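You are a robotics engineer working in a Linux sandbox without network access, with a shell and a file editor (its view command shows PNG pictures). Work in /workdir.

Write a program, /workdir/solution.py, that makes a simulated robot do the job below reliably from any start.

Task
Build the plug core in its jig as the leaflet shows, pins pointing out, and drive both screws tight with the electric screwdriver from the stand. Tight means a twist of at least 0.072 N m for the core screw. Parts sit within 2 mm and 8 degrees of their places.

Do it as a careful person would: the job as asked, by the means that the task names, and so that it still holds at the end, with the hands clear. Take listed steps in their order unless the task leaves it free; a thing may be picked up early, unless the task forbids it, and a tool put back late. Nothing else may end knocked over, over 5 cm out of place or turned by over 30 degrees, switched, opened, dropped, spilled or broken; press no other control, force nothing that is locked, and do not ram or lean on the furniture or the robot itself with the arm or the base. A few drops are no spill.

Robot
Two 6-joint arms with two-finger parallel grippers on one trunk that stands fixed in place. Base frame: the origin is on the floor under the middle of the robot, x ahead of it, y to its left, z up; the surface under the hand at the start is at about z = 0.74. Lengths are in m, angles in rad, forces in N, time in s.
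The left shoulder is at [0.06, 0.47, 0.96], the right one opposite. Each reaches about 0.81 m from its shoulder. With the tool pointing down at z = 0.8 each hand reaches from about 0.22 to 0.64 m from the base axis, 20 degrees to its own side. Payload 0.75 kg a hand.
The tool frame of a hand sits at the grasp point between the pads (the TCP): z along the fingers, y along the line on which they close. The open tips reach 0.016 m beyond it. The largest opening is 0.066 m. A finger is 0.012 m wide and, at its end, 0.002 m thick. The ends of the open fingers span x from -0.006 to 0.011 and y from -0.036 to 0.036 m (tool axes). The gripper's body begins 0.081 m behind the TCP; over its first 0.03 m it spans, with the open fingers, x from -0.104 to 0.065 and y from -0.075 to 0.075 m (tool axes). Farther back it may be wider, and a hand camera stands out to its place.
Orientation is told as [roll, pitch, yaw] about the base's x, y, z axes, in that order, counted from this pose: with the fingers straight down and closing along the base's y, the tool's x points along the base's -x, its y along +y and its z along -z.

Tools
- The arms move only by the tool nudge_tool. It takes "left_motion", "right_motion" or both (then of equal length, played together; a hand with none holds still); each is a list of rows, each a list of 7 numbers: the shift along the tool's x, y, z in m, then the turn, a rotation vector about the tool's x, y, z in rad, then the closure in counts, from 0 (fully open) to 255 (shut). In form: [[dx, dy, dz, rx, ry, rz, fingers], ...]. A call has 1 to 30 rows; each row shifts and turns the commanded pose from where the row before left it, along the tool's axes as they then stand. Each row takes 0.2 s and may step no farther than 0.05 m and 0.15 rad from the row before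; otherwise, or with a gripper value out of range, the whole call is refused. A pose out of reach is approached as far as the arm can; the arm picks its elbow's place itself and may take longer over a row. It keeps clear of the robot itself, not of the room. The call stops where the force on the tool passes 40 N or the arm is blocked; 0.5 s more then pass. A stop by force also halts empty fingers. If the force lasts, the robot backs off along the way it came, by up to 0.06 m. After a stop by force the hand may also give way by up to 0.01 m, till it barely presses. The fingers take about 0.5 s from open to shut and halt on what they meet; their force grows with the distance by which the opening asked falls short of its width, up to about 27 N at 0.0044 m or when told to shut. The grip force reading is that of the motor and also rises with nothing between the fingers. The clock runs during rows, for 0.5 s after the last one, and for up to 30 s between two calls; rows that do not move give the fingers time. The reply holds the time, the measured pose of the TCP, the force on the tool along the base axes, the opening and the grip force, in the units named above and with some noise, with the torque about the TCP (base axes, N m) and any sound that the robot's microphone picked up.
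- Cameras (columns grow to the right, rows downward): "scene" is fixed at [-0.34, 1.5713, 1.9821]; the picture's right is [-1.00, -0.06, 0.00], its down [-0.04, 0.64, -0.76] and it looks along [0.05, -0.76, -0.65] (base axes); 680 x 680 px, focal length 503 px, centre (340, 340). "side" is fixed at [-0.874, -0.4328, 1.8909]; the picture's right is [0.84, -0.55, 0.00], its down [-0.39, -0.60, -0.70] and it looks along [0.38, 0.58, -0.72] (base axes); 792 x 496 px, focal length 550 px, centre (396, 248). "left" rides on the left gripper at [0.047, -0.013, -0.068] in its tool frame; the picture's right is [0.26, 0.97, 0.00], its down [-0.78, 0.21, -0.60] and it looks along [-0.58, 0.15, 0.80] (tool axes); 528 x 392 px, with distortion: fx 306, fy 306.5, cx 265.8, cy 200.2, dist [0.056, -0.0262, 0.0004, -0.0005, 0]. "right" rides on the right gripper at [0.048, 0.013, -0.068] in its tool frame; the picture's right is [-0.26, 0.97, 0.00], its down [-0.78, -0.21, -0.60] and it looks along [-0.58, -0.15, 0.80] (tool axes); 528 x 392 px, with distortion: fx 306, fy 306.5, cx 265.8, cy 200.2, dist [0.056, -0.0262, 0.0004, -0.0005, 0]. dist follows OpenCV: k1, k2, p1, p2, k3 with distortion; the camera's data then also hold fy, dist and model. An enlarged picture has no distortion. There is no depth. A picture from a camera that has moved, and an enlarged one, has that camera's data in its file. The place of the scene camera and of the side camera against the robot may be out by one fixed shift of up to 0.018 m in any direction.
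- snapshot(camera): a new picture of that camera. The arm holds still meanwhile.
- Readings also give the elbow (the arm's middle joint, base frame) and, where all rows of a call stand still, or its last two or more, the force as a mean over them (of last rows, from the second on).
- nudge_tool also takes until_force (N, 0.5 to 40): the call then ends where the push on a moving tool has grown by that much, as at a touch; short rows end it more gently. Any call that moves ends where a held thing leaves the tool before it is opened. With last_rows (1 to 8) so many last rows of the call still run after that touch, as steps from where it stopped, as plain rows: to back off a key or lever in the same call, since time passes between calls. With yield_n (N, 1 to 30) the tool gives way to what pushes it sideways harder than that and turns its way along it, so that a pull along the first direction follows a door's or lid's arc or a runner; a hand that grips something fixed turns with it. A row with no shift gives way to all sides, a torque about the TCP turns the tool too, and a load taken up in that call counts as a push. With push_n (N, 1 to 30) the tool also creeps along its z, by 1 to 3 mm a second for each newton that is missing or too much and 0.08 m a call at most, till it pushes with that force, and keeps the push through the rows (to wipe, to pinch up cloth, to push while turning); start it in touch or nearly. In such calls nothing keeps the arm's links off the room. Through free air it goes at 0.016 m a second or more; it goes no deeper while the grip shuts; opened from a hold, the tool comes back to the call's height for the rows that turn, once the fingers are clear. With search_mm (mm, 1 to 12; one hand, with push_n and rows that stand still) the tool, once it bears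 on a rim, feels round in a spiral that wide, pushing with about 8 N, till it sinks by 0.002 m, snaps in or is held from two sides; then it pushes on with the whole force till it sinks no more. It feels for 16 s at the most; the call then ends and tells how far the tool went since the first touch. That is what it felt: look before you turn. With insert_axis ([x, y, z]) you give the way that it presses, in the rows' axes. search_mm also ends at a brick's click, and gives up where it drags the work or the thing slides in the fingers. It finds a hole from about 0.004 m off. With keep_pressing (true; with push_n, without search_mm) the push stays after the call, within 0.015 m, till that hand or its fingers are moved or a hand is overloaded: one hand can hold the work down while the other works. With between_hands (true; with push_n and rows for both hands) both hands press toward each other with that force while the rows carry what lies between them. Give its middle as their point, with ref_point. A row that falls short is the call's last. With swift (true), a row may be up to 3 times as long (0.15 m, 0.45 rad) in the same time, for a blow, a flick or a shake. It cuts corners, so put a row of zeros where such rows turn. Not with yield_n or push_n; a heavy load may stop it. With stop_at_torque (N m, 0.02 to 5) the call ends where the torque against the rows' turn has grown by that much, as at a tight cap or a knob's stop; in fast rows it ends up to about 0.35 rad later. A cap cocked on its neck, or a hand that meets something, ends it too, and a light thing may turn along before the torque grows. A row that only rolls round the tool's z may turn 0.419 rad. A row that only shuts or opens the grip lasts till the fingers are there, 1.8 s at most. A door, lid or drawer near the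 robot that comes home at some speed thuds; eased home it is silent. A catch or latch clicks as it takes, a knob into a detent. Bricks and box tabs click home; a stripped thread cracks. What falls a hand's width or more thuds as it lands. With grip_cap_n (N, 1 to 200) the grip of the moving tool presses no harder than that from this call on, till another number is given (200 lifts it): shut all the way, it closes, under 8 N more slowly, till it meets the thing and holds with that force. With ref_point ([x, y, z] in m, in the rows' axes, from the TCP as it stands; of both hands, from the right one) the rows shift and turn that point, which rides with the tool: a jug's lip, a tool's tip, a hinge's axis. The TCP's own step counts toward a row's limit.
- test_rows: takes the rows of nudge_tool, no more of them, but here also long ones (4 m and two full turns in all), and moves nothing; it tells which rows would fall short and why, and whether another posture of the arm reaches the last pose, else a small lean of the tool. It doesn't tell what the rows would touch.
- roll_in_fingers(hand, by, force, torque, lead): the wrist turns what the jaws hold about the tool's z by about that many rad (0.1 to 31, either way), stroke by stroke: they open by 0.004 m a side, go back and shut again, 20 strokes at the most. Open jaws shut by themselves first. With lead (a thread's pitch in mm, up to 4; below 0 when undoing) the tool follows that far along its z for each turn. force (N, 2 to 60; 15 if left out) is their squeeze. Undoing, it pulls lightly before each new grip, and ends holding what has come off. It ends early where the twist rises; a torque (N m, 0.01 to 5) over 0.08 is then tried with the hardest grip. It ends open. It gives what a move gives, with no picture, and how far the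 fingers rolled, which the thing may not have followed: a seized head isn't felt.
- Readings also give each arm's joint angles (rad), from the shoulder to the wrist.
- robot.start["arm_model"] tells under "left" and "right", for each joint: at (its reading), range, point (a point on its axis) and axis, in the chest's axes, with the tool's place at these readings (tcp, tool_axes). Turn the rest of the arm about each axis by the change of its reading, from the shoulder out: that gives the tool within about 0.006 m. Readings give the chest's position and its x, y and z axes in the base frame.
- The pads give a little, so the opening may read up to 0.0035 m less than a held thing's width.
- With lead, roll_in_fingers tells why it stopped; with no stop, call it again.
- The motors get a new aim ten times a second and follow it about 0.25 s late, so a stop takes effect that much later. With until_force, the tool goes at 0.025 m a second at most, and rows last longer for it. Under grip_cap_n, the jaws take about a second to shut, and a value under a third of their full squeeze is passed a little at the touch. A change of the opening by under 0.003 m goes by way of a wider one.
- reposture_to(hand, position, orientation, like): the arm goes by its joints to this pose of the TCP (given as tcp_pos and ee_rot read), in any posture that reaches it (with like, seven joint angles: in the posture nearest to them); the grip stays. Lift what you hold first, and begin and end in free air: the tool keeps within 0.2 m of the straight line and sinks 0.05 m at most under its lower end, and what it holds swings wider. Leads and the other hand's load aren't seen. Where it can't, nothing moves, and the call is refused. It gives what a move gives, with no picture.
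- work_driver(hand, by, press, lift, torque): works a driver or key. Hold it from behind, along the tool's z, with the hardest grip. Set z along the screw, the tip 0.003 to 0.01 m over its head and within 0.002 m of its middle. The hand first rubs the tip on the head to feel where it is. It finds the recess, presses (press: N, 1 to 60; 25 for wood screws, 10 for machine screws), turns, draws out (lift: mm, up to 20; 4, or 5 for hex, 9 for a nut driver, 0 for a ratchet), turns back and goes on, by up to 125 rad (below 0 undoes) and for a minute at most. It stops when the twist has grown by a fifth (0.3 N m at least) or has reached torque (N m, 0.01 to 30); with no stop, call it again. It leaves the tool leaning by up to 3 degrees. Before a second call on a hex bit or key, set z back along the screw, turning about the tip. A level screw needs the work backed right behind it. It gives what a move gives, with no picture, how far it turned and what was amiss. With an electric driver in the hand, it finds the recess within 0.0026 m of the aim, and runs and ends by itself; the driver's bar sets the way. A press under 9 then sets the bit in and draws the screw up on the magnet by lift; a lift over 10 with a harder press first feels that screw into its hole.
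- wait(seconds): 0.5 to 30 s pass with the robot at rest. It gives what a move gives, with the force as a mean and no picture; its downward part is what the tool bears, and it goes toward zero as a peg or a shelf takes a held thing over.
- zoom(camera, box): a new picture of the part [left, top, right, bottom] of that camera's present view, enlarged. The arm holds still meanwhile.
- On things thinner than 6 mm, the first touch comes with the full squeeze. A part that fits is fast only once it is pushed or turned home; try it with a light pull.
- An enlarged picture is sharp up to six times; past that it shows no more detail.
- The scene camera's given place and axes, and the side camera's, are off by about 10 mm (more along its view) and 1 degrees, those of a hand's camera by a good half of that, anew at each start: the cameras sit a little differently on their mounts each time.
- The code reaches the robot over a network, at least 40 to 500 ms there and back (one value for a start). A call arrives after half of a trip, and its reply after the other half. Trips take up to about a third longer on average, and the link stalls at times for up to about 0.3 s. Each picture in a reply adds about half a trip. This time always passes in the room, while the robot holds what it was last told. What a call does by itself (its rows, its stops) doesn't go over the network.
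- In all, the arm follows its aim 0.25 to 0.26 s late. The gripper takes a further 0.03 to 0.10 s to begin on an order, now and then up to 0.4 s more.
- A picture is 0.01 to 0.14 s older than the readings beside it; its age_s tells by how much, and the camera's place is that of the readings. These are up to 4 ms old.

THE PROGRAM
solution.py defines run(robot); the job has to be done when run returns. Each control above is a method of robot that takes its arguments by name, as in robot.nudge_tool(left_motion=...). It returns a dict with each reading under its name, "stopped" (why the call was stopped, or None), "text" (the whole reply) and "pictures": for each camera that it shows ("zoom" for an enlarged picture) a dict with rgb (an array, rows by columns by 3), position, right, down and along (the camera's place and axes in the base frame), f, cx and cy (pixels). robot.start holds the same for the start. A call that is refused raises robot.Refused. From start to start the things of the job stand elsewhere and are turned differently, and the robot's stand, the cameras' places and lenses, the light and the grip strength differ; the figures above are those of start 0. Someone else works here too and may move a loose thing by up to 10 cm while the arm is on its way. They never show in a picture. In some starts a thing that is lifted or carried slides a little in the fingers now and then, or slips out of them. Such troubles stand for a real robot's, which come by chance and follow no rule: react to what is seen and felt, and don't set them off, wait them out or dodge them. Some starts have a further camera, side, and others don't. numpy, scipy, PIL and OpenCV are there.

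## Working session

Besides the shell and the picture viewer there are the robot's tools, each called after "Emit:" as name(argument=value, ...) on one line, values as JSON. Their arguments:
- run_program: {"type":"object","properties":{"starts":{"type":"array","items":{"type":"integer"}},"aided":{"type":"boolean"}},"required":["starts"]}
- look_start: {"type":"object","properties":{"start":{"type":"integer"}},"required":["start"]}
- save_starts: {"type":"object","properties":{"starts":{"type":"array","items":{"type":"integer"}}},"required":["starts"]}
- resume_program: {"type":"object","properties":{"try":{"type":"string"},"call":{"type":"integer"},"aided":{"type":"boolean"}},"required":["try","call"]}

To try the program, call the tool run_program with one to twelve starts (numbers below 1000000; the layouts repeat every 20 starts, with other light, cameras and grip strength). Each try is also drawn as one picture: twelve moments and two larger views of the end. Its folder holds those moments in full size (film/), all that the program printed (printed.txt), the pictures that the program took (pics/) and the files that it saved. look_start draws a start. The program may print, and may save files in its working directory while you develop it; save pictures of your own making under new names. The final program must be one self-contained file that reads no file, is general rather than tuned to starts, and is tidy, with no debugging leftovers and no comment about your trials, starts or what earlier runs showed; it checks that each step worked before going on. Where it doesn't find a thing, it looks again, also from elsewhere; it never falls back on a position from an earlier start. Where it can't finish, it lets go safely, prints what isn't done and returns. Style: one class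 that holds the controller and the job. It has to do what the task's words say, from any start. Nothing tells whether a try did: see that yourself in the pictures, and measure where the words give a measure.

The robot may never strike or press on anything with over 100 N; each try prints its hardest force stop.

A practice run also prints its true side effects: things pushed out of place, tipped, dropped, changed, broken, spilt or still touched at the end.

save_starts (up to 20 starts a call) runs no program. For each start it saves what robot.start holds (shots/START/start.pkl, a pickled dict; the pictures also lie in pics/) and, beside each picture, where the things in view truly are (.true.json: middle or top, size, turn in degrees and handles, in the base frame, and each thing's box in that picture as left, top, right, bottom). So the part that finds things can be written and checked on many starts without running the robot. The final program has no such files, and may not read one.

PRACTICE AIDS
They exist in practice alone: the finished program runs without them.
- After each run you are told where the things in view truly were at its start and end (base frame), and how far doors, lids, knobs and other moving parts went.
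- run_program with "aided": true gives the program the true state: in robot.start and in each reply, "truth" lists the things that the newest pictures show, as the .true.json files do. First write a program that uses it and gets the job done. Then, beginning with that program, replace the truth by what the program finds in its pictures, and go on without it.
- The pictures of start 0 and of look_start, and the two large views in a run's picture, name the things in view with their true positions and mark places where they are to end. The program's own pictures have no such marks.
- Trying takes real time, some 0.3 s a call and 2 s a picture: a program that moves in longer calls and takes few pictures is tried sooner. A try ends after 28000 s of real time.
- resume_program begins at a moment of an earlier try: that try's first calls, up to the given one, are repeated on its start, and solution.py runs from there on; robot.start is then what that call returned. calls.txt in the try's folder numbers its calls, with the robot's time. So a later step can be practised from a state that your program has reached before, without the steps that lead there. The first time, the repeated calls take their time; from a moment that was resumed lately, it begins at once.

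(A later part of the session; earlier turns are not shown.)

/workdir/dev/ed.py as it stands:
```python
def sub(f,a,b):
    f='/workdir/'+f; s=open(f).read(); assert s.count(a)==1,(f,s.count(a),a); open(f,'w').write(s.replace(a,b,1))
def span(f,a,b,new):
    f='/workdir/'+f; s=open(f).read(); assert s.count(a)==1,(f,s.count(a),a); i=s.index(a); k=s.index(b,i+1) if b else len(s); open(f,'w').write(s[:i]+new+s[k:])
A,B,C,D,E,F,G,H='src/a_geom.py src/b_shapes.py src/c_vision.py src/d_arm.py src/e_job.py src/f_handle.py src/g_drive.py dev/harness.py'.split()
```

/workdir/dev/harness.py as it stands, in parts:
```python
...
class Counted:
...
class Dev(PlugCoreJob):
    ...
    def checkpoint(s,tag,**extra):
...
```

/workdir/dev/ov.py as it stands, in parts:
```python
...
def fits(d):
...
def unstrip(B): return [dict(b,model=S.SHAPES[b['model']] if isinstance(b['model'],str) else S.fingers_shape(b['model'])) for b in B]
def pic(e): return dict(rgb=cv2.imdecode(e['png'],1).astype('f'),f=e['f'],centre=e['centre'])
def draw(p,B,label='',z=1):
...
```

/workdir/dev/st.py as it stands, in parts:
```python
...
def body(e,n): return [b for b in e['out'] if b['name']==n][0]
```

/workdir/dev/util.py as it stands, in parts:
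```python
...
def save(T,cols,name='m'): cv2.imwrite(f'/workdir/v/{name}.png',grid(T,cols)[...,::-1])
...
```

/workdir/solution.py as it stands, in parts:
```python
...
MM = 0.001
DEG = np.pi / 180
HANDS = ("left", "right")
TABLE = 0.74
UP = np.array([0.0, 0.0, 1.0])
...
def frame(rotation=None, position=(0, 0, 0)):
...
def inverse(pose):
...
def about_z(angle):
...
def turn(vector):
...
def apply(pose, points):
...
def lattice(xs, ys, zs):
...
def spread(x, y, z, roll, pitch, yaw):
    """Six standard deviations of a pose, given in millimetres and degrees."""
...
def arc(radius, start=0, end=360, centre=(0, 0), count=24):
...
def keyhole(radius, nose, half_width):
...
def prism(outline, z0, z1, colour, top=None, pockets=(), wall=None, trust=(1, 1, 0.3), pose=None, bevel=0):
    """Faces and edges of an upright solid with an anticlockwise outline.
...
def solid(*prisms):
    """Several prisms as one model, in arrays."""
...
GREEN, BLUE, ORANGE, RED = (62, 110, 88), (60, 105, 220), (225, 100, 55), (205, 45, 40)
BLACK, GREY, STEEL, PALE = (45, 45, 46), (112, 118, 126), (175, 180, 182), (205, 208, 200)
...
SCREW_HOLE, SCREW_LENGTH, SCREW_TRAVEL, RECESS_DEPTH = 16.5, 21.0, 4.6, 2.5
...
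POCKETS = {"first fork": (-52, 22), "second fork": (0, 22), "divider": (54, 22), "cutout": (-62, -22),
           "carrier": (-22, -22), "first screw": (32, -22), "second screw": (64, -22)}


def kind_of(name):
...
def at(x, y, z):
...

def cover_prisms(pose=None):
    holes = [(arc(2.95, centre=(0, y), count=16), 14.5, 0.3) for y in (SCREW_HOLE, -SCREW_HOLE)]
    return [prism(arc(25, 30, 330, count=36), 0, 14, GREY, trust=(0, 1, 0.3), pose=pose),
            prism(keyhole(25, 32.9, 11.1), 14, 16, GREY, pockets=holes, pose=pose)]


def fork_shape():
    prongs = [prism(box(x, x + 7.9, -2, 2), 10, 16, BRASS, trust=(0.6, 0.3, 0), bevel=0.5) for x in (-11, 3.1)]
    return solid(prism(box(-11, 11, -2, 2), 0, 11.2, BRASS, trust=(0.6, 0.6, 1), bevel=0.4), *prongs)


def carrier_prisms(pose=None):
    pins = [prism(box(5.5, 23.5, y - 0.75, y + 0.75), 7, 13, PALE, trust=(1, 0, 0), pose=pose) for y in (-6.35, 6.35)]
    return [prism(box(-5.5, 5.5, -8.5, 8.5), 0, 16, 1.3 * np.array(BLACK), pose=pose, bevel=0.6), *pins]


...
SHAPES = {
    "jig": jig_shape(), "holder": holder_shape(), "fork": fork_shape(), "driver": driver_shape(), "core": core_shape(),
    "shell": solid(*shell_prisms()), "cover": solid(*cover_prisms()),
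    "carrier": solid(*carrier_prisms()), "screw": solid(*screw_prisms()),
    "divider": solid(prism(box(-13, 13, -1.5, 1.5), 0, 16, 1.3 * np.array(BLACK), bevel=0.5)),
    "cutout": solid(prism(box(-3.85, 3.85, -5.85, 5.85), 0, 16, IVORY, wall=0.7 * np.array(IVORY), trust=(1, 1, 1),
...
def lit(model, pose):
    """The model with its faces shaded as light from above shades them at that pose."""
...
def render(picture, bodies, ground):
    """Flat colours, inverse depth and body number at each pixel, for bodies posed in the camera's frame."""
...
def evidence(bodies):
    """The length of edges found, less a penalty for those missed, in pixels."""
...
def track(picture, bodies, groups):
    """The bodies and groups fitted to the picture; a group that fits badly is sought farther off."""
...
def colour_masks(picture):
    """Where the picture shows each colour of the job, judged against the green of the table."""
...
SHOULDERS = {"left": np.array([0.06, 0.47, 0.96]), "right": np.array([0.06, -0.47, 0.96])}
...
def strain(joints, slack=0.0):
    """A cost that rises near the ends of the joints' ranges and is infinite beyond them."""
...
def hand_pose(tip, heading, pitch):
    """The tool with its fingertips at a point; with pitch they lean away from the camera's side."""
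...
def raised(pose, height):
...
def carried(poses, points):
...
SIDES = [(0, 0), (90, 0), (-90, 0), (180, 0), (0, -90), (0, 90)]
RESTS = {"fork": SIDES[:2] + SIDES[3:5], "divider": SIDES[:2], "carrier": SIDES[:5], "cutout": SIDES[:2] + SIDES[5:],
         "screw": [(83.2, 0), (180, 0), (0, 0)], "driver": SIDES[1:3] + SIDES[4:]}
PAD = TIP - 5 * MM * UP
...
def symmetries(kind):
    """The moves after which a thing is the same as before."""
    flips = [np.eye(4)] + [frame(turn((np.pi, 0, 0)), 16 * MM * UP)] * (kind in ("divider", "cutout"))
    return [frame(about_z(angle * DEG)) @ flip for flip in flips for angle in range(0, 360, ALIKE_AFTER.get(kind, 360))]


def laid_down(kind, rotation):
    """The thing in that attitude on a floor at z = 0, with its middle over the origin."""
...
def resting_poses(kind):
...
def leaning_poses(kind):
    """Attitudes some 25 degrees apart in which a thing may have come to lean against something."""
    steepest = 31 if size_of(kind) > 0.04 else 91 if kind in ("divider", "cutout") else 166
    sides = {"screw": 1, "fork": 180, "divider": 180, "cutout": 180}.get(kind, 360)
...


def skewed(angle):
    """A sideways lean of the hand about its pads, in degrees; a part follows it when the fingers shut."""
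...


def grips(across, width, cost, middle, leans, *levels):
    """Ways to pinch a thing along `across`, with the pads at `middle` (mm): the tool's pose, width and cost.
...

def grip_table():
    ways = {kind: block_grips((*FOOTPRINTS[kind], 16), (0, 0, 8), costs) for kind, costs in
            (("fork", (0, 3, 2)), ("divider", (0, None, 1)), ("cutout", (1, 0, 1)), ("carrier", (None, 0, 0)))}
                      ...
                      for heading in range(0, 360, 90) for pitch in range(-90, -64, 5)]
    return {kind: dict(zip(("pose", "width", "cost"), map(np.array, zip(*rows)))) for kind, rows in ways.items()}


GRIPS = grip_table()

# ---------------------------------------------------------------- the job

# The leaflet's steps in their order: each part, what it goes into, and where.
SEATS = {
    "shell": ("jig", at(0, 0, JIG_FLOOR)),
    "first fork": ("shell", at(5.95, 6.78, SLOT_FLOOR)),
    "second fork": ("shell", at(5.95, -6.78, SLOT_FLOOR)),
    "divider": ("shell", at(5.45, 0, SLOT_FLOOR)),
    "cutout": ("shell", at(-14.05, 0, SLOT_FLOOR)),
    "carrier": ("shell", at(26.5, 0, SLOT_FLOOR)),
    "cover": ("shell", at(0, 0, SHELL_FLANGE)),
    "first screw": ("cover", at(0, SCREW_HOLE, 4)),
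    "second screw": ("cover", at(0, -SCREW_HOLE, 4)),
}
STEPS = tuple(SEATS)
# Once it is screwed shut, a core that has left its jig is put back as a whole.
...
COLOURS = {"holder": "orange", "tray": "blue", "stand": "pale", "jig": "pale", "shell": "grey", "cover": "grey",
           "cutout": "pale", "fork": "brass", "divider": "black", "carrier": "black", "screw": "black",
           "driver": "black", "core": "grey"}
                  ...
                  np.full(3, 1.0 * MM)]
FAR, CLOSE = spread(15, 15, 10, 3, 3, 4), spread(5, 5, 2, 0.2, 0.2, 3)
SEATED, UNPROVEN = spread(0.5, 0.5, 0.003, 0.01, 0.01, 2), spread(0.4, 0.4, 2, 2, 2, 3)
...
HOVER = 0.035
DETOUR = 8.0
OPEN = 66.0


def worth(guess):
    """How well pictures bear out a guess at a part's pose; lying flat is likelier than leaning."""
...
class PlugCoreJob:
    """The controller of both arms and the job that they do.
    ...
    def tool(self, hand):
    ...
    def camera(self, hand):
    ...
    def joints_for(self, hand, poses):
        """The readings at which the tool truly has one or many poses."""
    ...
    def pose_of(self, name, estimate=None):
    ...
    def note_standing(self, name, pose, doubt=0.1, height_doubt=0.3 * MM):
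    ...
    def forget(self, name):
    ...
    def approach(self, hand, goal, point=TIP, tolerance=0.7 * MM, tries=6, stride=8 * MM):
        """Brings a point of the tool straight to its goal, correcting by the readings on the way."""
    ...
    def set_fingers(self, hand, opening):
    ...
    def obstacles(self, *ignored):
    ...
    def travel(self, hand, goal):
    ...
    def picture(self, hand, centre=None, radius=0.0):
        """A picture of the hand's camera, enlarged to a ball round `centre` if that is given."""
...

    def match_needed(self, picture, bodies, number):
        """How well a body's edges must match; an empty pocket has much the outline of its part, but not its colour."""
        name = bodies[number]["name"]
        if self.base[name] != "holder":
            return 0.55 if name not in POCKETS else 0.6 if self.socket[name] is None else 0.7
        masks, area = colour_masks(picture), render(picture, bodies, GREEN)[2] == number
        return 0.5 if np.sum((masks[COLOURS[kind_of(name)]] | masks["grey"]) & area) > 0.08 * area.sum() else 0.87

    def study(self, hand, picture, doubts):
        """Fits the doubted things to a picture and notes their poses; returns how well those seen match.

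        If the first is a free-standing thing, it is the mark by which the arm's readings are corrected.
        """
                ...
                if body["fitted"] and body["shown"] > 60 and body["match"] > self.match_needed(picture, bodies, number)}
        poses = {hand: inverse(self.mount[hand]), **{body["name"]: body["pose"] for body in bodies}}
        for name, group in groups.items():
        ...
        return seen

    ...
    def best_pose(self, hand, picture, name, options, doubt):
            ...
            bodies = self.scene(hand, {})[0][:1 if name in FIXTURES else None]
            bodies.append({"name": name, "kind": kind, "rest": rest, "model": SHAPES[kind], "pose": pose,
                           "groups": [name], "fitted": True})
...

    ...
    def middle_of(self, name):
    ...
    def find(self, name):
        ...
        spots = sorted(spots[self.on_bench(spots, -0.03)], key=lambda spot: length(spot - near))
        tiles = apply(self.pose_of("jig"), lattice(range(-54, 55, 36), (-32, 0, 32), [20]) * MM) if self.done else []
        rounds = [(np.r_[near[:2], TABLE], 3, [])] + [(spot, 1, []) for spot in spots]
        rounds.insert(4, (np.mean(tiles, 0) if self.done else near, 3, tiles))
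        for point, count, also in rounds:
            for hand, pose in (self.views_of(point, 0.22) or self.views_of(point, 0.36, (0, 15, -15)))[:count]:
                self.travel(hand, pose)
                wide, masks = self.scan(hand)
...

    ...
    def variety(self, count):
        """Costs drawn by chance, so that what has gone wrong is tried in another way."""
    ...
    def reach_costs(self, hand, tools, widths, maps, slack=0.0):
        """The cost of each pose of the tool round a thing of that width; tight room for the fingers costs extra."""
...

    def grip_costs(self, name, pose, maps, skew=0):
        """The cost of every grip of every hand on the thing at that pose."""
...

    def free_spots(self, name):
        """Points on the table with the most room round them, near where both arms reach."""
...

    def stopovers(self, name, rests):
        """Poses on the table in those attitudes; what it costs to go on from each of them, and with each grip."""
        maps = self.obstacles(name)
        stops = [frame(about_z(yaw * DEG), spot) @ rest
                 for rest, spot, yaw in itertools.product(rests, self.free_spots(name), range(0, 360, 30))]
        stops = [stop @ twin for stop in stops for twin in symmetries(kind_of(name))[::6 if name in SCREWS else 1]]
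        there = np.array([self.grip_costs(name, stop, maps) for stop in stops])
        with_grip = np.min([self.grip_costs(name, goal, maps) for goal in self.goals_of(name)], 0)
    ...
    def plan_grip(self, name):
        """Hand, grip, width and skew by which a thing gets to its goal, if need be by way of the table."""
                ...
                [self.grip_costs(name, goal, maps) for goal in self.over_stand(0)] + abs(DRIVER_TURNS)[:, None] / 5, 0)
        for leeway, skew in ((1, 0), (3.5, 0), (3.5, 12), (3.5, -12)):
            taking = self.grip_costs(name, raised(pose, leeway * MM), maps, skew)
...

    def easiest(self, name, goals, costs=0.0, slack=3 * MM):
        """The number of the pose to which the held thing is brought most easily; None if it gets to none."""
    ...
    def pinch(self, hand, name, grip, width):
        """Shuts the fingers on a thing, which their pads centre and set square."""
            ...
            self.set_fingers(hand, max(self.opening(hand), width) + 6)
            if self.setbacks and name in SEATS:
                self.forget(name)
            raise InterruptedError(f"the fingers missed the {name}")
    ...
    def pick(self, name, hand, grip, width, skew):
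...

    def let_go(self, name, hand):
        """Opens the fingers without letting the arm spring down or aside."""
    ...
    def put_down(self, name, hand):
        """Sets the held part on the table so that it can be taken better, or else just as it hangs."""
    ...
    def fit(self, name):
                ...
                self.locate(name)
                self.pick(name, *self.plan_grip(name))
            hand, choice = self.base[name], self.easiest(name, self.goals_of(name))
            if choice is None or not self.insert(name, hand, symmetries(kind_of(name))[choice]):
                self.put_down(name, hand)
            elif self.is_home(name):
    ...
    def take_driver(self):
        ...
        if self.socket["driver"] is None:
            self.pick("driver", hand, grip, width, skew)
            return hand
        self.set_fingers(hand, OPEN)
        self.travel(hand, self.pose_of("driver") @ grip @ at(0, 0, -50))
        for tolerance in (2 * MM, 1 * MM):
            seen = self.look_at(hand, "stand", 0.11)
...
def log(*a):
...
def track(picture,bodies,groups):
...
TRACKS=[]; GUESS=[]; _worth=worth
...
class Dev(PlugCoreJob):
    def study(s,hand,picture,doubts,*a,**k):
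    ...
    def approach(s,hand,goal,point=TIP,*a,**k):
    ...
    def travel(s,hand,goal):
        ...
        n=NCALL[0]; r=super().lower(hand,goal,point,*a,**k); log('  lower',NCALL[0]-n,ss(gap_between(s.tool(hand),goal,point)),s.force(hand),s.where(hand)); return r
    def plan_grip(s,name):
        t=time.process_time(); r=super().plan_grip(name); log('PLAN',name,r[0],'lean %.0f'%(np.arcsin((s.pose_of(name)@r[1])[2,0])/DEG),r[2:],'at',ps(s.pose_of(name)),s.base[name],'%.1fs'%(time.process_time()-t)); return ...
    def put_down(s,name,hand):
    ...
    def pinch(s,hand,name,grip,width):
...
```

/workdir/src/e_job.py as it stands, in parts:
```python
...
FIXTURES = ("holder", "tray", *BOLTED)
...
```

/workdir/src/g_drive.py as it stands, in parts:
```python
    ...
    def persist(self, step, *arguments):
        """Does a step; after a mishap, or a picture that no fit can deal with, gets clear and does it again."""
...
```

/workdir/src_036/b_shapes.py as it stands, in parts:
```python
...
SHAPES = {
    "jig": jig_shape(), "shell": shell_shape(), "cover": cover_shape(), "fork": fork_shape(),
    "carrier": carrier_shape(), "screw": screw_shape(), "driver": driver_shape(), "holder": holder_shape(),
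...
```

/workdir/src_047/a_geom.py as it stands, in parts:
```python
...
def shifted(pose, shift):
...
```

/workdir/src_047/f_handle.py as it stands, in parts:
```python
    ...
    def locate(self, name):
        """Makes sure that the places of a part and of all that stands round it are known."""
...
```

View /workdir/v/m.png

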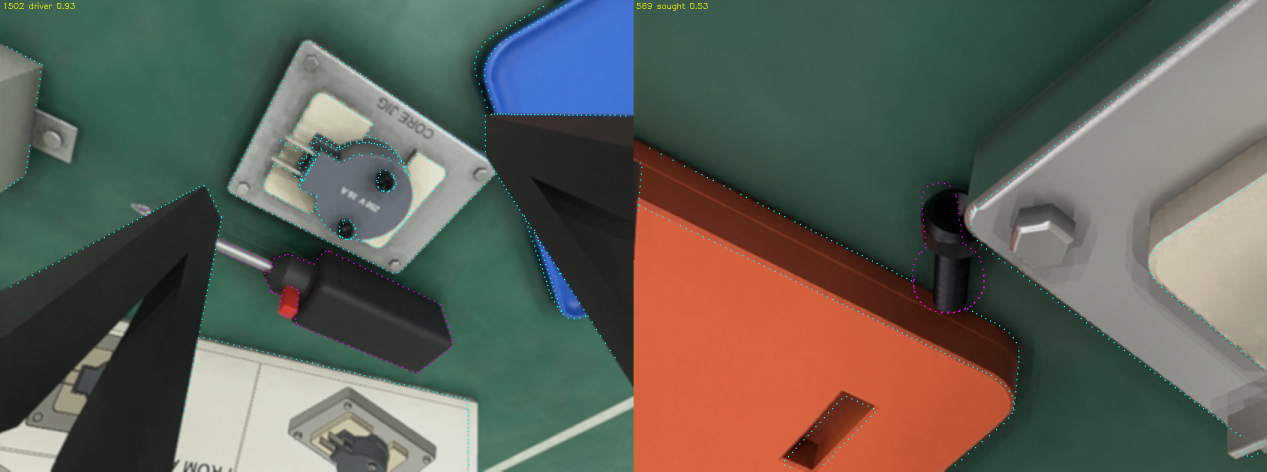

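```bash
cd /workdir; cp -r src src_049; cd dev; python - <<'E'
from ed import *
# stricter proof
span(E,'    def match_needed(','    def study(','''    def match_needed(self, picture, bodies, number):
        """How well a body's edges must match; an empty socket has much the outline of its part, but not its colour."""
        name = bodies[number]["name"]
        if name not in POCKETS or self.base[name] not in ("holder", "shell", "cover"):
            return 0.6 if name in POCKETS else 0.55
        masks, area = colour_masks(picture), render(picture, bodies, GREEN)[2] == number
        coloured = masks[COLOURS[kind_of(name)]]
        if self.base[name] == "holder":
            return 0.5 if np.sum((coloured | masks["grey"]) & area) > 0.08 * area.sum() else 0.87
        return 0.7 if np.sum(coloured & area) > 0.6 * area.sum() else 0.84

''')
# cover underside
span(B,'def cover_prisms(','def fork_shape(','''def cover_prisms(pose=None):
    centres, skirt = [(0, SCREW_HOLE), (0, -SCREW_HOLE)], np.vstack([arc(25, 30, 330, count=36), arc(22.5, 330, 30)])
    holes = [(arc(2.95, centre=centre, count=16), 14.5, 0.3) for centre in centres]
    return [prism(skirt, 0, 14, GREY, trust=(0, 1, 0.3), pose=pose),
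            prism(keyhole(25, 32.9, 11.1), 14, 16, GREY, pockets=holes, pose=pose)]


def cover_shape():
    bosses = [prism(arc(4.6, count=16), 2, 12, GREY, pockets=[(arc(2.95, count=12), 3, 0.3)], trust=(3, 0, 0),
                    pose=UPSIDE_DOWN @ at(0, y, 0)) for y in (SCREW_HOLE, -SCREW_HOLE)]
    hollow = prism(arc(22.5), 2, 2.1, 0.7 * np.array(GREY), trust=(0, 0, 0), pose=UPSIDE_DOWN)
    return solid(*cover_prisms(), hollow, *bosses)


''')
sub(B,'''    centres, skirt = [(0, SCREW_HOLE), (0, -SCREW_HOLE)], np.vstack([arc(25, 30, 330, count=36), arc(22.5, 330, 30)])
    holes = [(arc(2.95, centre=centre, count=16), 14.5, 0.3) for centre in centres]
    return [prism(skirt, 0, 14,''','''    holes = [(arc(2.95, centre=(0, y), count=16), 14.5, 0.3) for y in (SCREW_HOLE, -SCREW_HOLE)]
    return [prism(np.vstack([arc(25, 30, 330, count=36), arc(22.5, 330, 30)]), 0, 14,''')
sub(B,'"cover": solid(*cover_prisms()),','"cover": cover_shape(),')
sub(B,'"first screw": (32, -22), "second screw": (64, -22)}\n','"first screw": (32, -22), "second screw": (64, -22)}\nUPSIDE_DOWN = frame(turn((np.pi, 0, 0)), 16 * MM * UP)\n')
sub(D,'[frame(turn((np.pi, 0, 0)), 16 * MM * UP)] * (kind','[UPSIDE_DOWN] * (kind')
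sub(D,'"driver": SIDES[1:3] + SIDES[4:]}','"driver": SIDES[1:3] + SIDES[4:], "cover": SIDES[::3]}')
span(D,'    steepest = 31','def skewed(','''    tilts = {"cover": (15, 165), "shell": [15], "core": [15], "divider": range(15, 91, 25), "cutout": range(15, 91, 25)}
    sides = {"screw": 1, "fork": 180, "divider": 180, "cutout": 180}.get(kind, 360)
    return [laid_down(kind, turn((tilt * DEG, 0, 0)) @ about_z(side * DEG))
            for tilt in tilts.get(kind, range(15, 166, 25))
            for side in np.arange(0, sides, min(60, 25 / np.sin(tilt * DEG)))]


''')
sub(D,'''def grip_table():
''','''def tabled(ways):
    return dict(zip(("pose", "width", "cost"), map(np.array, zip(*ways))))


def grip_table():
''')
sub(D,'''{kind: dict(zip(("pose", "width", "cost"), map(np.array, zip(*rows)))) for kind, rows in ways.items()}''','{kind: tabled(rows) for kind, rows in ways.items()}')
sub(D,'''GRIPS = grip_table()
''','''GRIPS = grip_table()


def makeshift_grips(kind, pose):
    """Ways to pinch a thing from above just as it lies; they serve to move it, not to fit it."""
    points = apply(pose, np.vstack(np.linspace(SHAPES[kind]["start"], SHAPES[kind]["end"], 15))) / MM
    centre = apply(pose, carried(GRIPS[kind]["pose"], PAD[None]).mean((0, 1))) / MM
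    level, ways = pose[:3, np.argmin(abs(pose[2, :3]))], []
    for angle, shift in itertools.product(range(0, 180, 15), (0, -4, 4, -8, 8)):
        across, along, _ = about_z(np.arctan2(level[1], level[0]) + angle * DEG).T
        between = points[abs((points - centre) @ along - shift) < 5.5] - centre
        if len(between) and np.ptp(between @ along) > 3 or kind == "driver":
            middle = centre + shift * along + (min(between @ across) + max(between @ across)) / 2 * across
            ways += grips(across, round(np.ptp(between @ across)), min(angle % 90, -angle % 90) / 8 + abs(shift) / 4,
                          middle, range(-48, 49, 12), (UP, max(between[:, 2].min() + 0.8, -5)))
    return tabled([(inverse(pose) @ tool, width, cost) for tool, width, cost in ways if width < 58])
''')
# planning
span(F,'    def grip_costs(','    def free_spots(','''    def grip_costs(self, table, pose, maps, skew=0):
        """The cost of every grip of the table, for each hand in turn, on a thing at that pose."""
        tools = pose @ table["pose"] @ skewed(skew)
        return np.concatenate([table["cost"] / 2 + self.reach_costs(hand, tools, table["width"], maps)
                               for hand in self.mount])

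''')
sub(F,'''        maps = self.obstacles(name)
        stops = [frame(''','''        maps, table = self.obstacles(name), GRIPS[kind_of(name)]
        stops = [frame(''')
s=open('/workdir/'+F).read().replace('self.grip_costs(name, ','self.grip_costs(table, '); open('/workdir/'+F,'w').write(s)
span(F,'        for leeway, skew in ((1, 0)','    def easiest(','''        for leeway, skew in LEEWAYS:
            taking = self.grip_costs(table, raised(pose, leeway * MM), maps, skew)
            costs = taking + placing
            if costs.min() > DETOUR + 4 and np.isfinite(taking.min()) and name != "driver":
                costs = taking + self.stopovers(name, resting_poses(kind_of(name)))[2]
            if np.isfinite(costs.min()):
                return *self.cheapest(table, costs), skew
        return self.plan_makeshift(name)

    def plan_makeshift(self, name):
        """Hand, grip, width and skew by which a thing that allows no proper grip can at least be lifted."""
        pose, maps = self.pose_of(name), self.obstacles(name)[:2] + self.obstacles()[2:]
        table = makeshift_grips(kind_of(name), pose)
        for leeway, skew in LEEWAYS:
            costs = self.grip_costs(table, raised(pose, leeway * MM), maps, skew)
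            if np.isfinite(costs.min()):
                return *self.cheapest(table, costs), skew
        self.forget(name)
        raise InterruptedError(f"no hand can get at the {name}")

    def cheapest(self, table, costs):
        hand, grip = divmod(np.argmin(costs + self.variety(len(costs))), len(table["cost"]))
        return list(self.mount)[hand], table["pose"][grip], table["width"][grip]

''')
sub(E,'DETOUR = 8.0\n','''DETOUR = 8.0
# Where room is short, the fingers may stay higher (mm) and the hand may lean sideways (degrees).
LEEWAYS = ((1, 0), (3.5, 0), (3.5, 12), (3.5, -12))
MEETING_POINT = np.array([0.32, 0, 1.06])
''')
sub(F,'''            if self.setbacks and name in SEATS:
                self.forget(name)''','''            if self.setbacks and name in SEATS and self.base[name] not in HANDS:
                self.forget(name)''')
sub(F,'''    def let_go(self, name, hand):''','''    def turn_over(self, name):
        """Passes a part that was taken upside down to the other hand, which comes at it from the opposite side."""
        def goal(gap):
            return self.pose_of(name) @ table["pose"][grip] @ at(0, 0, -gap)

        giver, table = self.base[name], GRIPS[kind_of(name)]
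        taker, takings = HANDS[giver == "left"], self.local[name] @ table["pose"]
        level = hand_pose(MEETING_POINT, np.sign(SHOULDERS[taker][1]) * 90 * DEG, 90 * DEG)
        offers = np.array([level @ frame(about_z(roll * DEG)) for roll in range(0, 360, 15)])
        costs = [strain(self.joints_for(giver, offer)) + strain(self.joints_for(taker, offer @ takings))
                 + table["cost"] + 10 * takings[:, 1, 1] ** 2 - 2 * (offer @ takings)[:, 2, 0] for offer in offers]
        offer, grip = np.unravel_index(np.argmin(costs), np.shape(costs))
        self.travel(giver, offers[offer])
        self.set_fingers(taker, OPEN)
        self.travel(taker, goal(60))
        for gap in (30, 0):
            if not self.study(taker, self.picture(taker, self.middle_of(name), 0.05), {name: OFFERED}):
                raise InterruptedError(f"the {name} cannot be made out in the other hand")
            self.approach(taker, goal(gap), tolerance=1.5 * MM, tries=3)
        self.pinch(taker, name, table["pose"][grip], table["width"][grip])
        self.set_fingers(giver, OPEN)
        self.approach(giver, self.tool(giver) @ at(0, 0, -60), tolerance=5 * MM, tries=1, stride=15 * MM)

    def let_go(self, name, hand):''')
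sub(F,'''                self.pick(name, *self.plan_grip(name))
            hand, choice''','''                self.pick(name, *self.plan_grip(name))
            if name not in POCKETS and self.local[name][2, 2] > 0.5:
                self.turn_over(name)
            hand, choice''')
sub(E,'FAR, CLOSE = spread(15, 15, 10, 3, 3, 4), spread(5, 5, 2, 0.2, 0.2, 3)','FAR, CLOSE, OFFERED = spread(15, 15, 10, 3, 3, 4), spread(5, 5, 2, 0.2, 0.2, 3), spread(6, 6, 6, 3, 3, 3)')
sub(E,'''poses = {hand: inverse(self.mount[hand]), **{body["name"]: body["pose"] for body in bodies}}''','''poses = {bearer: inverse(self.camera(hand)) @ self.tool(bearer) for bearer in HANDS}
        poses.update({body["name"]: body["pose"] for body in bodies})''')
sub(E,'''"rest": rest, "model": SHAPES[kind], "pose": pose,''','''"rest": rest, "model": lit(SHAPES[kind], rest), "pose": pose,''')
span(F,'        tiles = apply(self.pose_of("jig")','        for point, count, also','''        rounds = [(np.r_[near[:2], TABLE], 3, [])] + [(spot, 1, []) for spot in spots]
        tiles = lattice(np.linspace(-0.85, 0.85, 5), (-0.7, 0, 0.7), [1])
        rounds[4:4] = [(self.middle_of(prop), 3, apply(self.pose_of(prop), tiles * SHAPES[prop]["points"].max(0)))
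                       for prop in ("jig", "holder") if self.done and prop in self.base]
''')
sub(G,'''            self.pick("driver", hand, grip, width, skew)
            return hand''','''            self.pick("driver", hand, grip, width, skew)
            if grip[2, 0] < 0.88:
                self.put_down("driver", hand)
                raise InterruptedError("the driver had to be moved before it can be taken properly")
            return hand''')
sub(H,"def plan_grip(s,name):","def plan_makeshift(s,name):\n        log('MAKESHIFT',name); return super().plan_makeshift(name)\n    def turn_over(s,name):\n        log('TURN OVER',name); return super().turn_over(name)\n    def plan_grip(s,name):")
E
cd ..; awk 'length>120{print FILENAME": "FNR}' src/*.py; ./mk full; cat > dev/pl.py <<'E'
import sys,pickle,time; sys.path[:0]=['/workdir','/workdir/dev']
from solution import *
import solution as S
def load(run,n):
    j=PlugCoreJob.__new__(PlugCoreJob); j.__dict__.update(pickle.load(open(f'/workdir/runs/{run}/state{n}.pkl','rb'))); return j
def plan(j,name):
    t=time.time()
    try:
        h,g,w,sk=j.plan_grip(name); T=j.pose_of(name)@g; return h,'lean %.0f'%(np.arcsin(T[2,0])/DEG),w,sk,(apply(g,PAD)*1000).round(1),g[:3,1].round(2),'%.1fs'%(time.time()-t)
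    except InterruptedError as e: return e
if __name__=='__main__':
    j=load('049_start204',569); j.setbacks=0; j.base['first screw']=None; print(plan(j,'first screw'))
    j=load('049_start217',1502); j.setbacks=0; j.base['driver']=None; print(plan(j,'driver'))
    j=load('049_start214',611); j.setbacks=0; j.note_standing('cover',frame(None,(.258,.05,TABLE))@resting_poses('cover')[1]); print(plan(j,'cover'))
E
python dev/pl.py
```

```text
src/b_shapes.py: 53
('right', 'lean -0', np.int64(13), 0, array([ 0.7,  1.9, 13.3]), array([-0.87,  0.06, -0.5 ]), '0.8s')
('left', 'lean 36', np.int64(46), 0, array([  0.1,  -2. , 136.1]), array([-0.97, -0.  , -0.26]), '1.1s')
('left', 'lean 0', np.int64(50), 0, array([ 0. , -0. , 10.2]), array([-0.,  1.,  0.]), '0.5s')
```

```bash
cd /workdir/dev; python - <<'E'
from ed import *
sub(D,'SHAPES[kind]["end"], 15)','SHAPES[kind]["end"], 30)')
sub(D,' > 3 or kind == "driver":',' > 3:')
sub(B,'''    return [prism(np.vstack([arc(25, 30, 330, count=36), arc(22.5, 330, 30)]), 0, 14,''','''    skirt = np.vstack([arc(25, 30, 330, count=36), arc(22.5, 330, 30)])
    return [prism(skirt, 0, 14,''')
E
cd ..; ./mk full; cat > dev/flip.py <<'E'
import sys,re,os; sys.path[:0]=['/workdir','/workdir/dev']
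from ov import *
from solution import *
T=[]; R=[]
for d in sorted(glob.glob('/workdir/runs/04[2-9]_start*')):
    if not os.path.exists(d+'/fits.pkl'): continue
    for e in fits(d):
        if e['tag']!='recognise' or e['out'][-1].get('kind') not in('cover','shell') or e['out'][-1]['match']<.6: continue
        p=pic(e); B=unstrip(e['out']); res=[]; kind=B[-1]['kind']
        for k,flip in ((kind,np.eye(4)),('cover',UPSIDE_DOWN)):
            pose=B[-1]['pose']@flip; nm=B[-1]['name']
            bb=B[:-1]+[dict(B[-1],pose=pose,model=lit(SHAPES[k],flip))]
            g={nm:dict(pose=frame(e['groups'][nm]['pose'][:3,:3],pose[:3,3]),spread=spread(15,15,10,3,3,10),step=np.zeros(6))}
            o=track(p,bb,g)[0]; TRACKS.clear(); res.append(o)
        ev=[evidence(o) for o in res]
        R.append((kind,ev[0],ev[1],e['out'][-1]['shown']*(e['out'][-1]['match']-.5)))
        if ev[1]>.6*ev[0]:
            print(d[-12:],e['n'],kind,['%.2f/%d=%d'%(o[-1]['match'],o[-1]['shown'],evidence(o)) for o in res]); T.append(draw(p,res[1],d[-3:]+' %d'%e['n']))
print(len(R),np.percentile([r[1]-r[3] for r in R if r[0]=='cover'],(0,10,50,90,100)))
save(T[::2][:9],3)
E
python dev/flip.py
```

```text
042_start117 740 cover ['0.84/530=182', '0.98/1284=617']
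042_start117 873 cover ['0.66/859=135', '0.85/1581=549']
042_start117 1012 cover ['0.66/865=138', '0.85/1574=543']
042_start117 1154 cover ['0.66/875=136', '0.85/1587=555']
042_start117 1298 cover ['0.81/889=274', '0.87/1553=577']
042_start117 1439 cover ['0.68/857=153', '0.86/1598=582']
042_start117 1612 cover ['0.68/825=148', '0.85/1607=560']
044_start122 17 cover ['0.68/164=28', '0.84/159=53']
047_start172 26 cover ['1.00/41=20', '1.00/31=15']
047_start178 18 cover ['1.00/86=43', '1.00/105=52']
049_start206 462 cover ['0.79/251=72', '0.77/247=65']
049_start208 438 cover ['0.77/642=170', '0.96/1334=609']
049_start208 572 cover ['0.94/782=343', '0.98/1408=675']
049_start208 715 cover ['0.93/782=339', '0.98/1412=678']
049_start208 847 cover ['0.94/777=342', '0.96/1490=692']
049_start208 987 cover ['0.98/765=368', '0.98/1465=702']
049_start208 1047 cover ['0.63/826=110', '0.80/1586=478']
049_start208 1173 cover ['0.99/760=369', '0.98/1465=705']
049_start208 1308 cover ['0.90/777=309', '0.98/1466=699']
049_start208 1370 cover ['0.68/872=157', '0.81/1567=493']
049_start208 1510 cover ['0.92/782=325', '0.98/1468=708']
049_start208 1642 cover ['0.99/765=374', '0.98/1448=701']
049_start214 617 cover ['0.77/830=221', '0.92/1541=640']
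049_start214 752 cover ['0.92/782=329', '0.97/1502=707']
049_start214 885 cover ['0.76/859=226', '0.93/1548=658']
049_start214 1012 cover ['0.77/839=222', '0.92/1541=654']
049_start214 1148 cover ['0.63/850=110', '0.88/1580=605']
049_start214 1288 cover ['0.81/850=262', '0.89/1589=623']
198 [-37.07 -19.78  -6.95   7.44  60.1 ]
```

View /workdir/v/m.png

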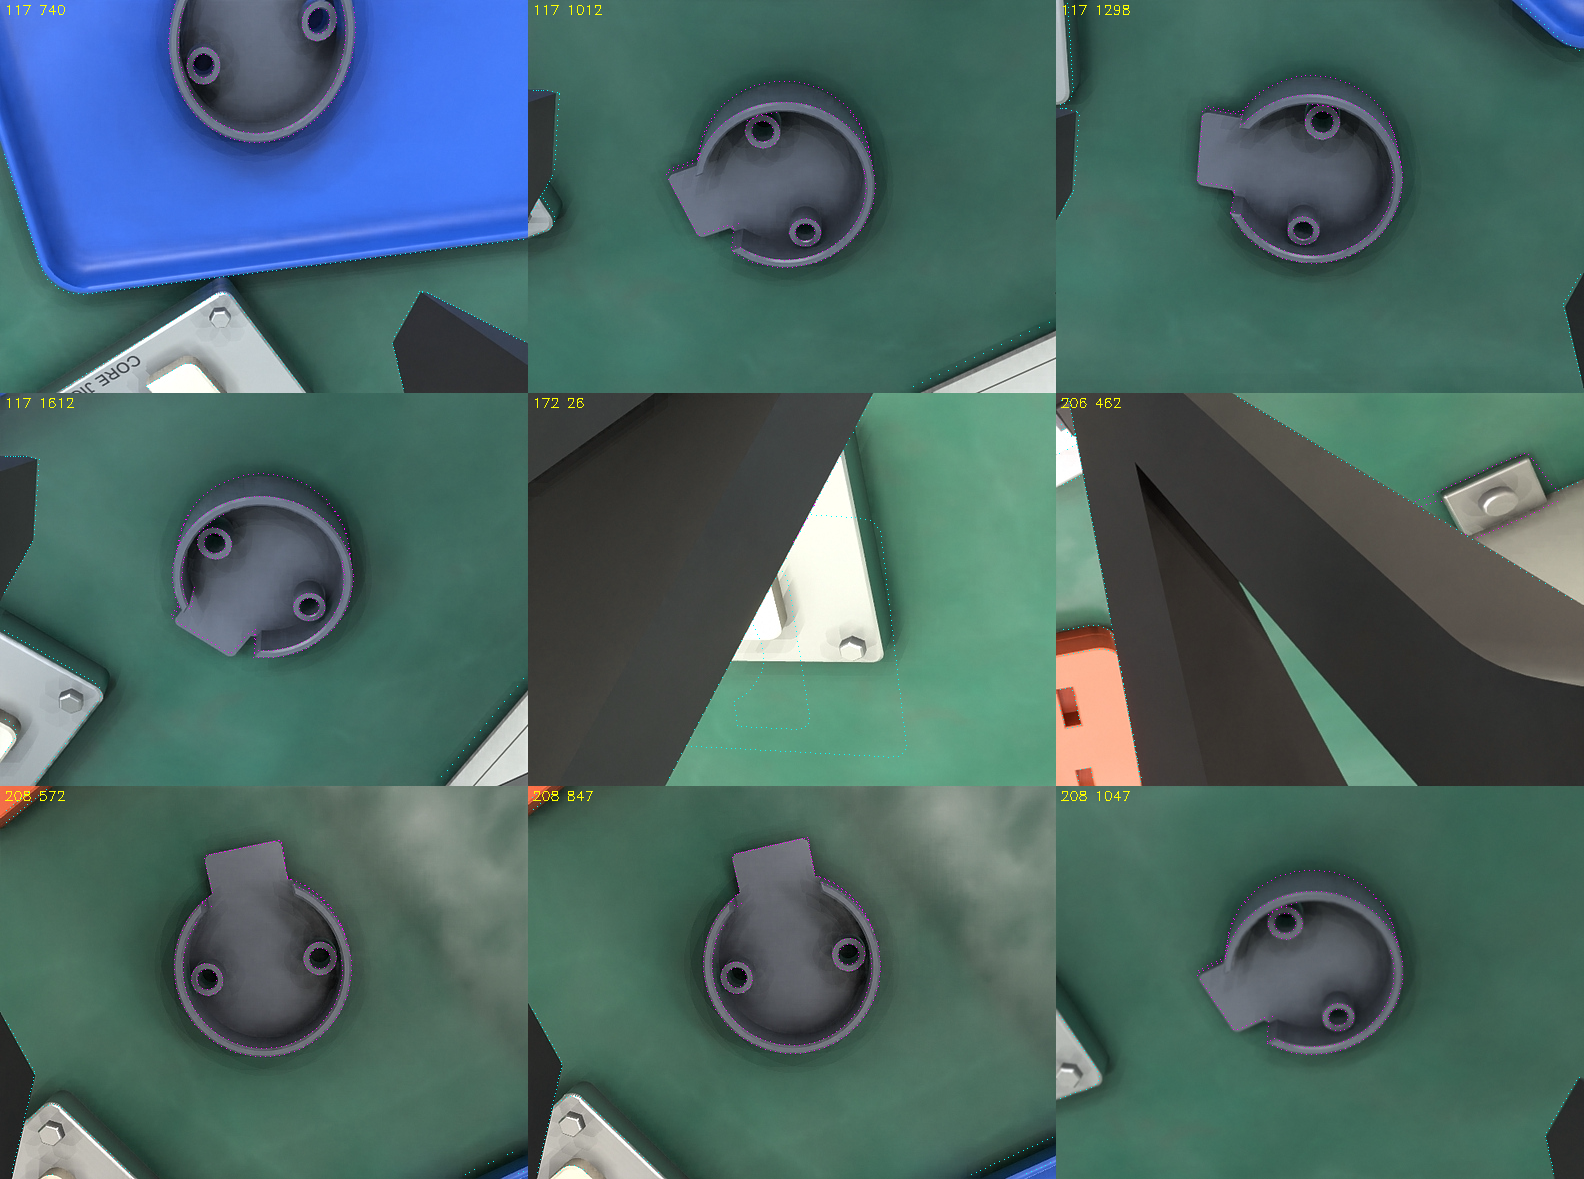

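```bash
cd /workdir; cat > dev/x.py <<'E'
class X(Dev):
    limit=900; drops=3
    def mend(s,name): pass
    def insert(s,name,hand,symmetry):
        if name=='shell' and s.drops:
            s.drops-=1; g=shifted(s.tool(hand),.3*(s.over_seat(name,0)[:3,3]-s.middle_of(name))*(1,1,0)+UP*.012)
            s.travel(hand,g); log('DROP',name,s.middle_of(name)*1000); s.set_fingers(hand,OPEN); s.set_fingers(hand,0); raise InterruptedError('dropped '+name)
        return super().insert(name,hand,symmetry)
    def flip(s):
        s.locate('cover'); s.pick('cover',*s.plan_grip('cover'))
        old=GRIPS['cover']; GRIPS['cover']=dict(old,pose=UPSIDE_DOWN@old['pose'])
        try: s.turn_over('cover')
        finally: GRIPS['cover']=old
        s.put_down('cover',s.base['cover'])
    def work(s):
        try:
            s.persist(s.survey)
            for n in FIXTURES: s.persist(s.find,n)
            s.persist(s.locate,'cutout')
            s.persist(s.fit,'shell')
            s.flip()
            s.persist(s.fit,'cover'); log('FINISHED')
        except Exception: log('FAILED',traceback.format_exc()); print(traceback.format_exc()[-300:]); s.checkpoint('failed')
def run(robot):
    X(Counted(robot)).work()
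E
./mk x
```

```text
(no output)
```

Emit:
run_program(starts=[222,233], aided=true)

```text
start 222: the program ran to its end; ended at 690 s after 413 calls; force stops 0; side effects: none; picture: runs/050_start222/film.png
truly, at the start (base frame, m): core shell middle [0.426, 0.254, 0.75], turned -149.0 degrees; core cover middle [0.46, 0.173, 0.752], turned -59.0 degrees; contact fork middle [0.4, -0.082, 0.752], turned -87.0 degrees; divider middle [0.407, -0.188, 0.752], turned -87.0 degrees; thermal cutout middle [0.468, -0.263, 0.748], turned 56.0 degrees; prong carrier middle [0.359, -0.124, 0.752], turned -87.0 degrees; electric cross screwdriver middle [0.589, -0.23, 0.899], turned -90.0 degrees; way bar (green end pushed in: it drives in; red: o middle [0.584, -0.23, 0.848], slid to 0.005 (shut -0.005, open 0.005); electric cross screwdriver shaft middle [0.59, -0.23, 0.795], turned to 0.0 degrees (shut 0.0, open 360.0); shell tray middle [0.435, 0.214, 0.747], turned -59.0 degrees; core parts holder middle [0.382, -0.135, 0.745], turned -87.0 degrees; cord inlet middle [0.425, 0.457, 0.755], turned -90.0 degrees; safety shutter middle [0.49, 0.457, 0.75], turned -90.0 degrees
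truly, at the end (base frame, m): core shell middle [0.52, -0.015, 0.758], turned -90.0 degrees; core cover middle [0.446, 0.199, 0.752], turned -69.0 degrees; contact fork middle [0.4, -0.082, 0.752], turned -87.0 degrees; contact fork middle [0.403, -0.134, 0.752], turned -87.0 degrees; divider middle [0.407, -0.188, 0.752], turned -87.0 degrees; thermal cutout middle [0.468, -0.263, 0.748], turned 56.0 degrees; prong carrier middle [0.359, -0.124, 0.752], turned -87.0 degrees; way bar (green end pushed in: it drives in; red: o middle [0.584, -0.23, 0.848], slid to 0.005 (shut -0.005, open 0.005); electric cross screwdriver middle [0.589, -0.23, 0.899], turned -90.0 degrees; electric cross screwdriver shaft middle [0.59, -0.23, 0.795], turned to 0.0 degrees (shut 0.0, open 360.0); core parts holder middle [0.382, -0.135, 0.745], turned -87.0 degrees; rocker switch middle [0.425, 0.515, 0.765], turned -90.0 degrees; surge module middle [0.425, 0.573, 0.754], turned -90.0 degrees; cord inlet middle [0.425, 0.457, 0.755], turned -90.0 degrees; safety shutter middle [0.49, 0.515, 0.75], turned -90.0 degrees; safety shutter middle [0.49, 0.573, 0.75], turned -90.0 degrees
truly, parts that move: way bar (green end pushed in: it drives in; red: o slides from -5 (shut) to 5 (open) mm: 5 at the start, 5 to 5 on the way, 5 at the end; electric cross screwdriver shaft turns from 0 (shut) to 360 (open) degrees: 0 at the start, 0 to 0 on the way, 0 at the end
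Mishap: dropped shell
Mishap: dropped shell
Mishap: the fingers missed the shell
Mishap: the fingers missed the shell
Mishap: stopped in row 3 (left hand): the held thing left the tool; the commanded pose is now the measured one
^^^^^^^^^^^^^^^^^^^^^^^^^^^^^^
  File "solution.py", line 1935, in pick
    self.confirm(hand, name, radius)
    ~~~~~~~~~~~~^^^^^^^^^^^^^^^^^^^^
  File "solution.py", line 1926, in confirm
    raise InterruptedError(f"the {name} is not where it was")
InterruptedError: the cover is not where it was

start 233: the program ran to its end; ended at 1169 s after 394 calls; force stops 0; side effects: none; picture: runs/050_start233/film.png
truly, at the start (base frame, m): core shell middle [0.352, 0.277, 0.75], turned -71.0 degrees; core cover middle [0.374, 0.173, 0.752], turned -113.0 degrees; contact fork middle [0.409, -0.136, 0.752], turned -62.0 degrees; contact fork middle [0.433, -0.182, 0.752], turned -62.0 degrees; divider middle [0.458, -0.23, 0.752], turned -62.0 degrees; thermal cutout middle [0.426, -0.05, 0.748], turned -4.0 degrees; prong carrier middle [0.388, -0.191, 0.752], turned -62.0 degrees; core screw middle [0.409, -0.231, 0.755], turned -62.0 degrees; core screw middle [0.424, -0.259, 0.755], turned -62.0 degrees; electric cross screwdriver middle [0.539, -0.18, 0.899], turned -90.0 degrees; way bar (green end pushed in: it drives in; red: o middle [0.534, -0.18, 0.848], slid to 0.005 (shut -0.005, open 0.005); core parts holder middle [0.414, -0.192, 0.745], turned -62.0 degrees; electric cross screwdriver shaft middle [0.54, -0.18, 0.795], turned to 0.0 degrees (shut 0.0, open 360.0); shell tray middle [0.368, 0.232, 0.747], turned -71.0 degrees; core leaflet middle [0.668, 0.11, 0.873], turned -102.0 degrees
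truly, at the end (base frame, m): core shell middle [0.396, 0.159, 0.759], turned -142.0 degrees; core cover middle [0.358, 0.176, 0.752], turned -111.0 degrees; contact fork middle [0.409, -0.136, 0.752], turned -62.0 degrees; divider middle [0.458, -0.23, 0.752], turned -62.0 degrees; thermal cutout middle [0.426, -0.05, 0.748], turned -4.0 degrees; prong carrier middle [0.388, -0.191, 0.752], turned -62.0 degrees; core screw middle [0.424, -0.259, 0.755], turned -62.0 degrees; core leaflet middle [0.668, 0.11, 0.873], turned -102.0 degrees; shell tray middle [0.368, 0.232, 0.747], turned -71.0 degrees; socket face middle [0.509, 0.507, 0.75], turned -90.0 degrees; safety shutter middle [0.44, 0.507, 0.75], turned -90.0 degrees; electric cross screwdriver middle [0.539, -0.18, 0.899], turned -90.0 degrees; cord inlet middle [0.375, 0.507, 0.755], turned -90.0 degrees; socket face middle [0.509, 0.565, 0.75], turned -90.0 degrees; safety shutter middle [0.44, 0.565, 0.75], turned -90.0 degrees; strip parts tray middle [0.445, 0.565, 0.747], turned -90.0 degrees
truly, parts that move: way bar (green end pushed in: it drives in; red: o slides from -5 (shut) to 5 (open) mm: 5 at the start, 5 to 5 on the way, 5 at the end; electric cross screwdriver shaft turns from 0 (shut) to 360 (open) degrees: 0 at the start, 0 to 0 on the way, 0 at the end
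Mishap: dropped shell
Mishap: dropped shell
Mishap: no hand can get at the shell
Mishap: the shell is nowhere to be seen
Mishap: the shell is nowhere to be seen
return r
  File "solution.py", line 1318, in travel
    route = self.route_to(hand, goal)
  File "solution.py", line 2505, in route_to
    if time.time()-T0>s.limit: raise RuntimeError('dev time limit')
                               ^^^^^^^^^^^^^^^^^^^^^^^^^^^^^^^^^^^^
RuntimeError: dev time limit
```

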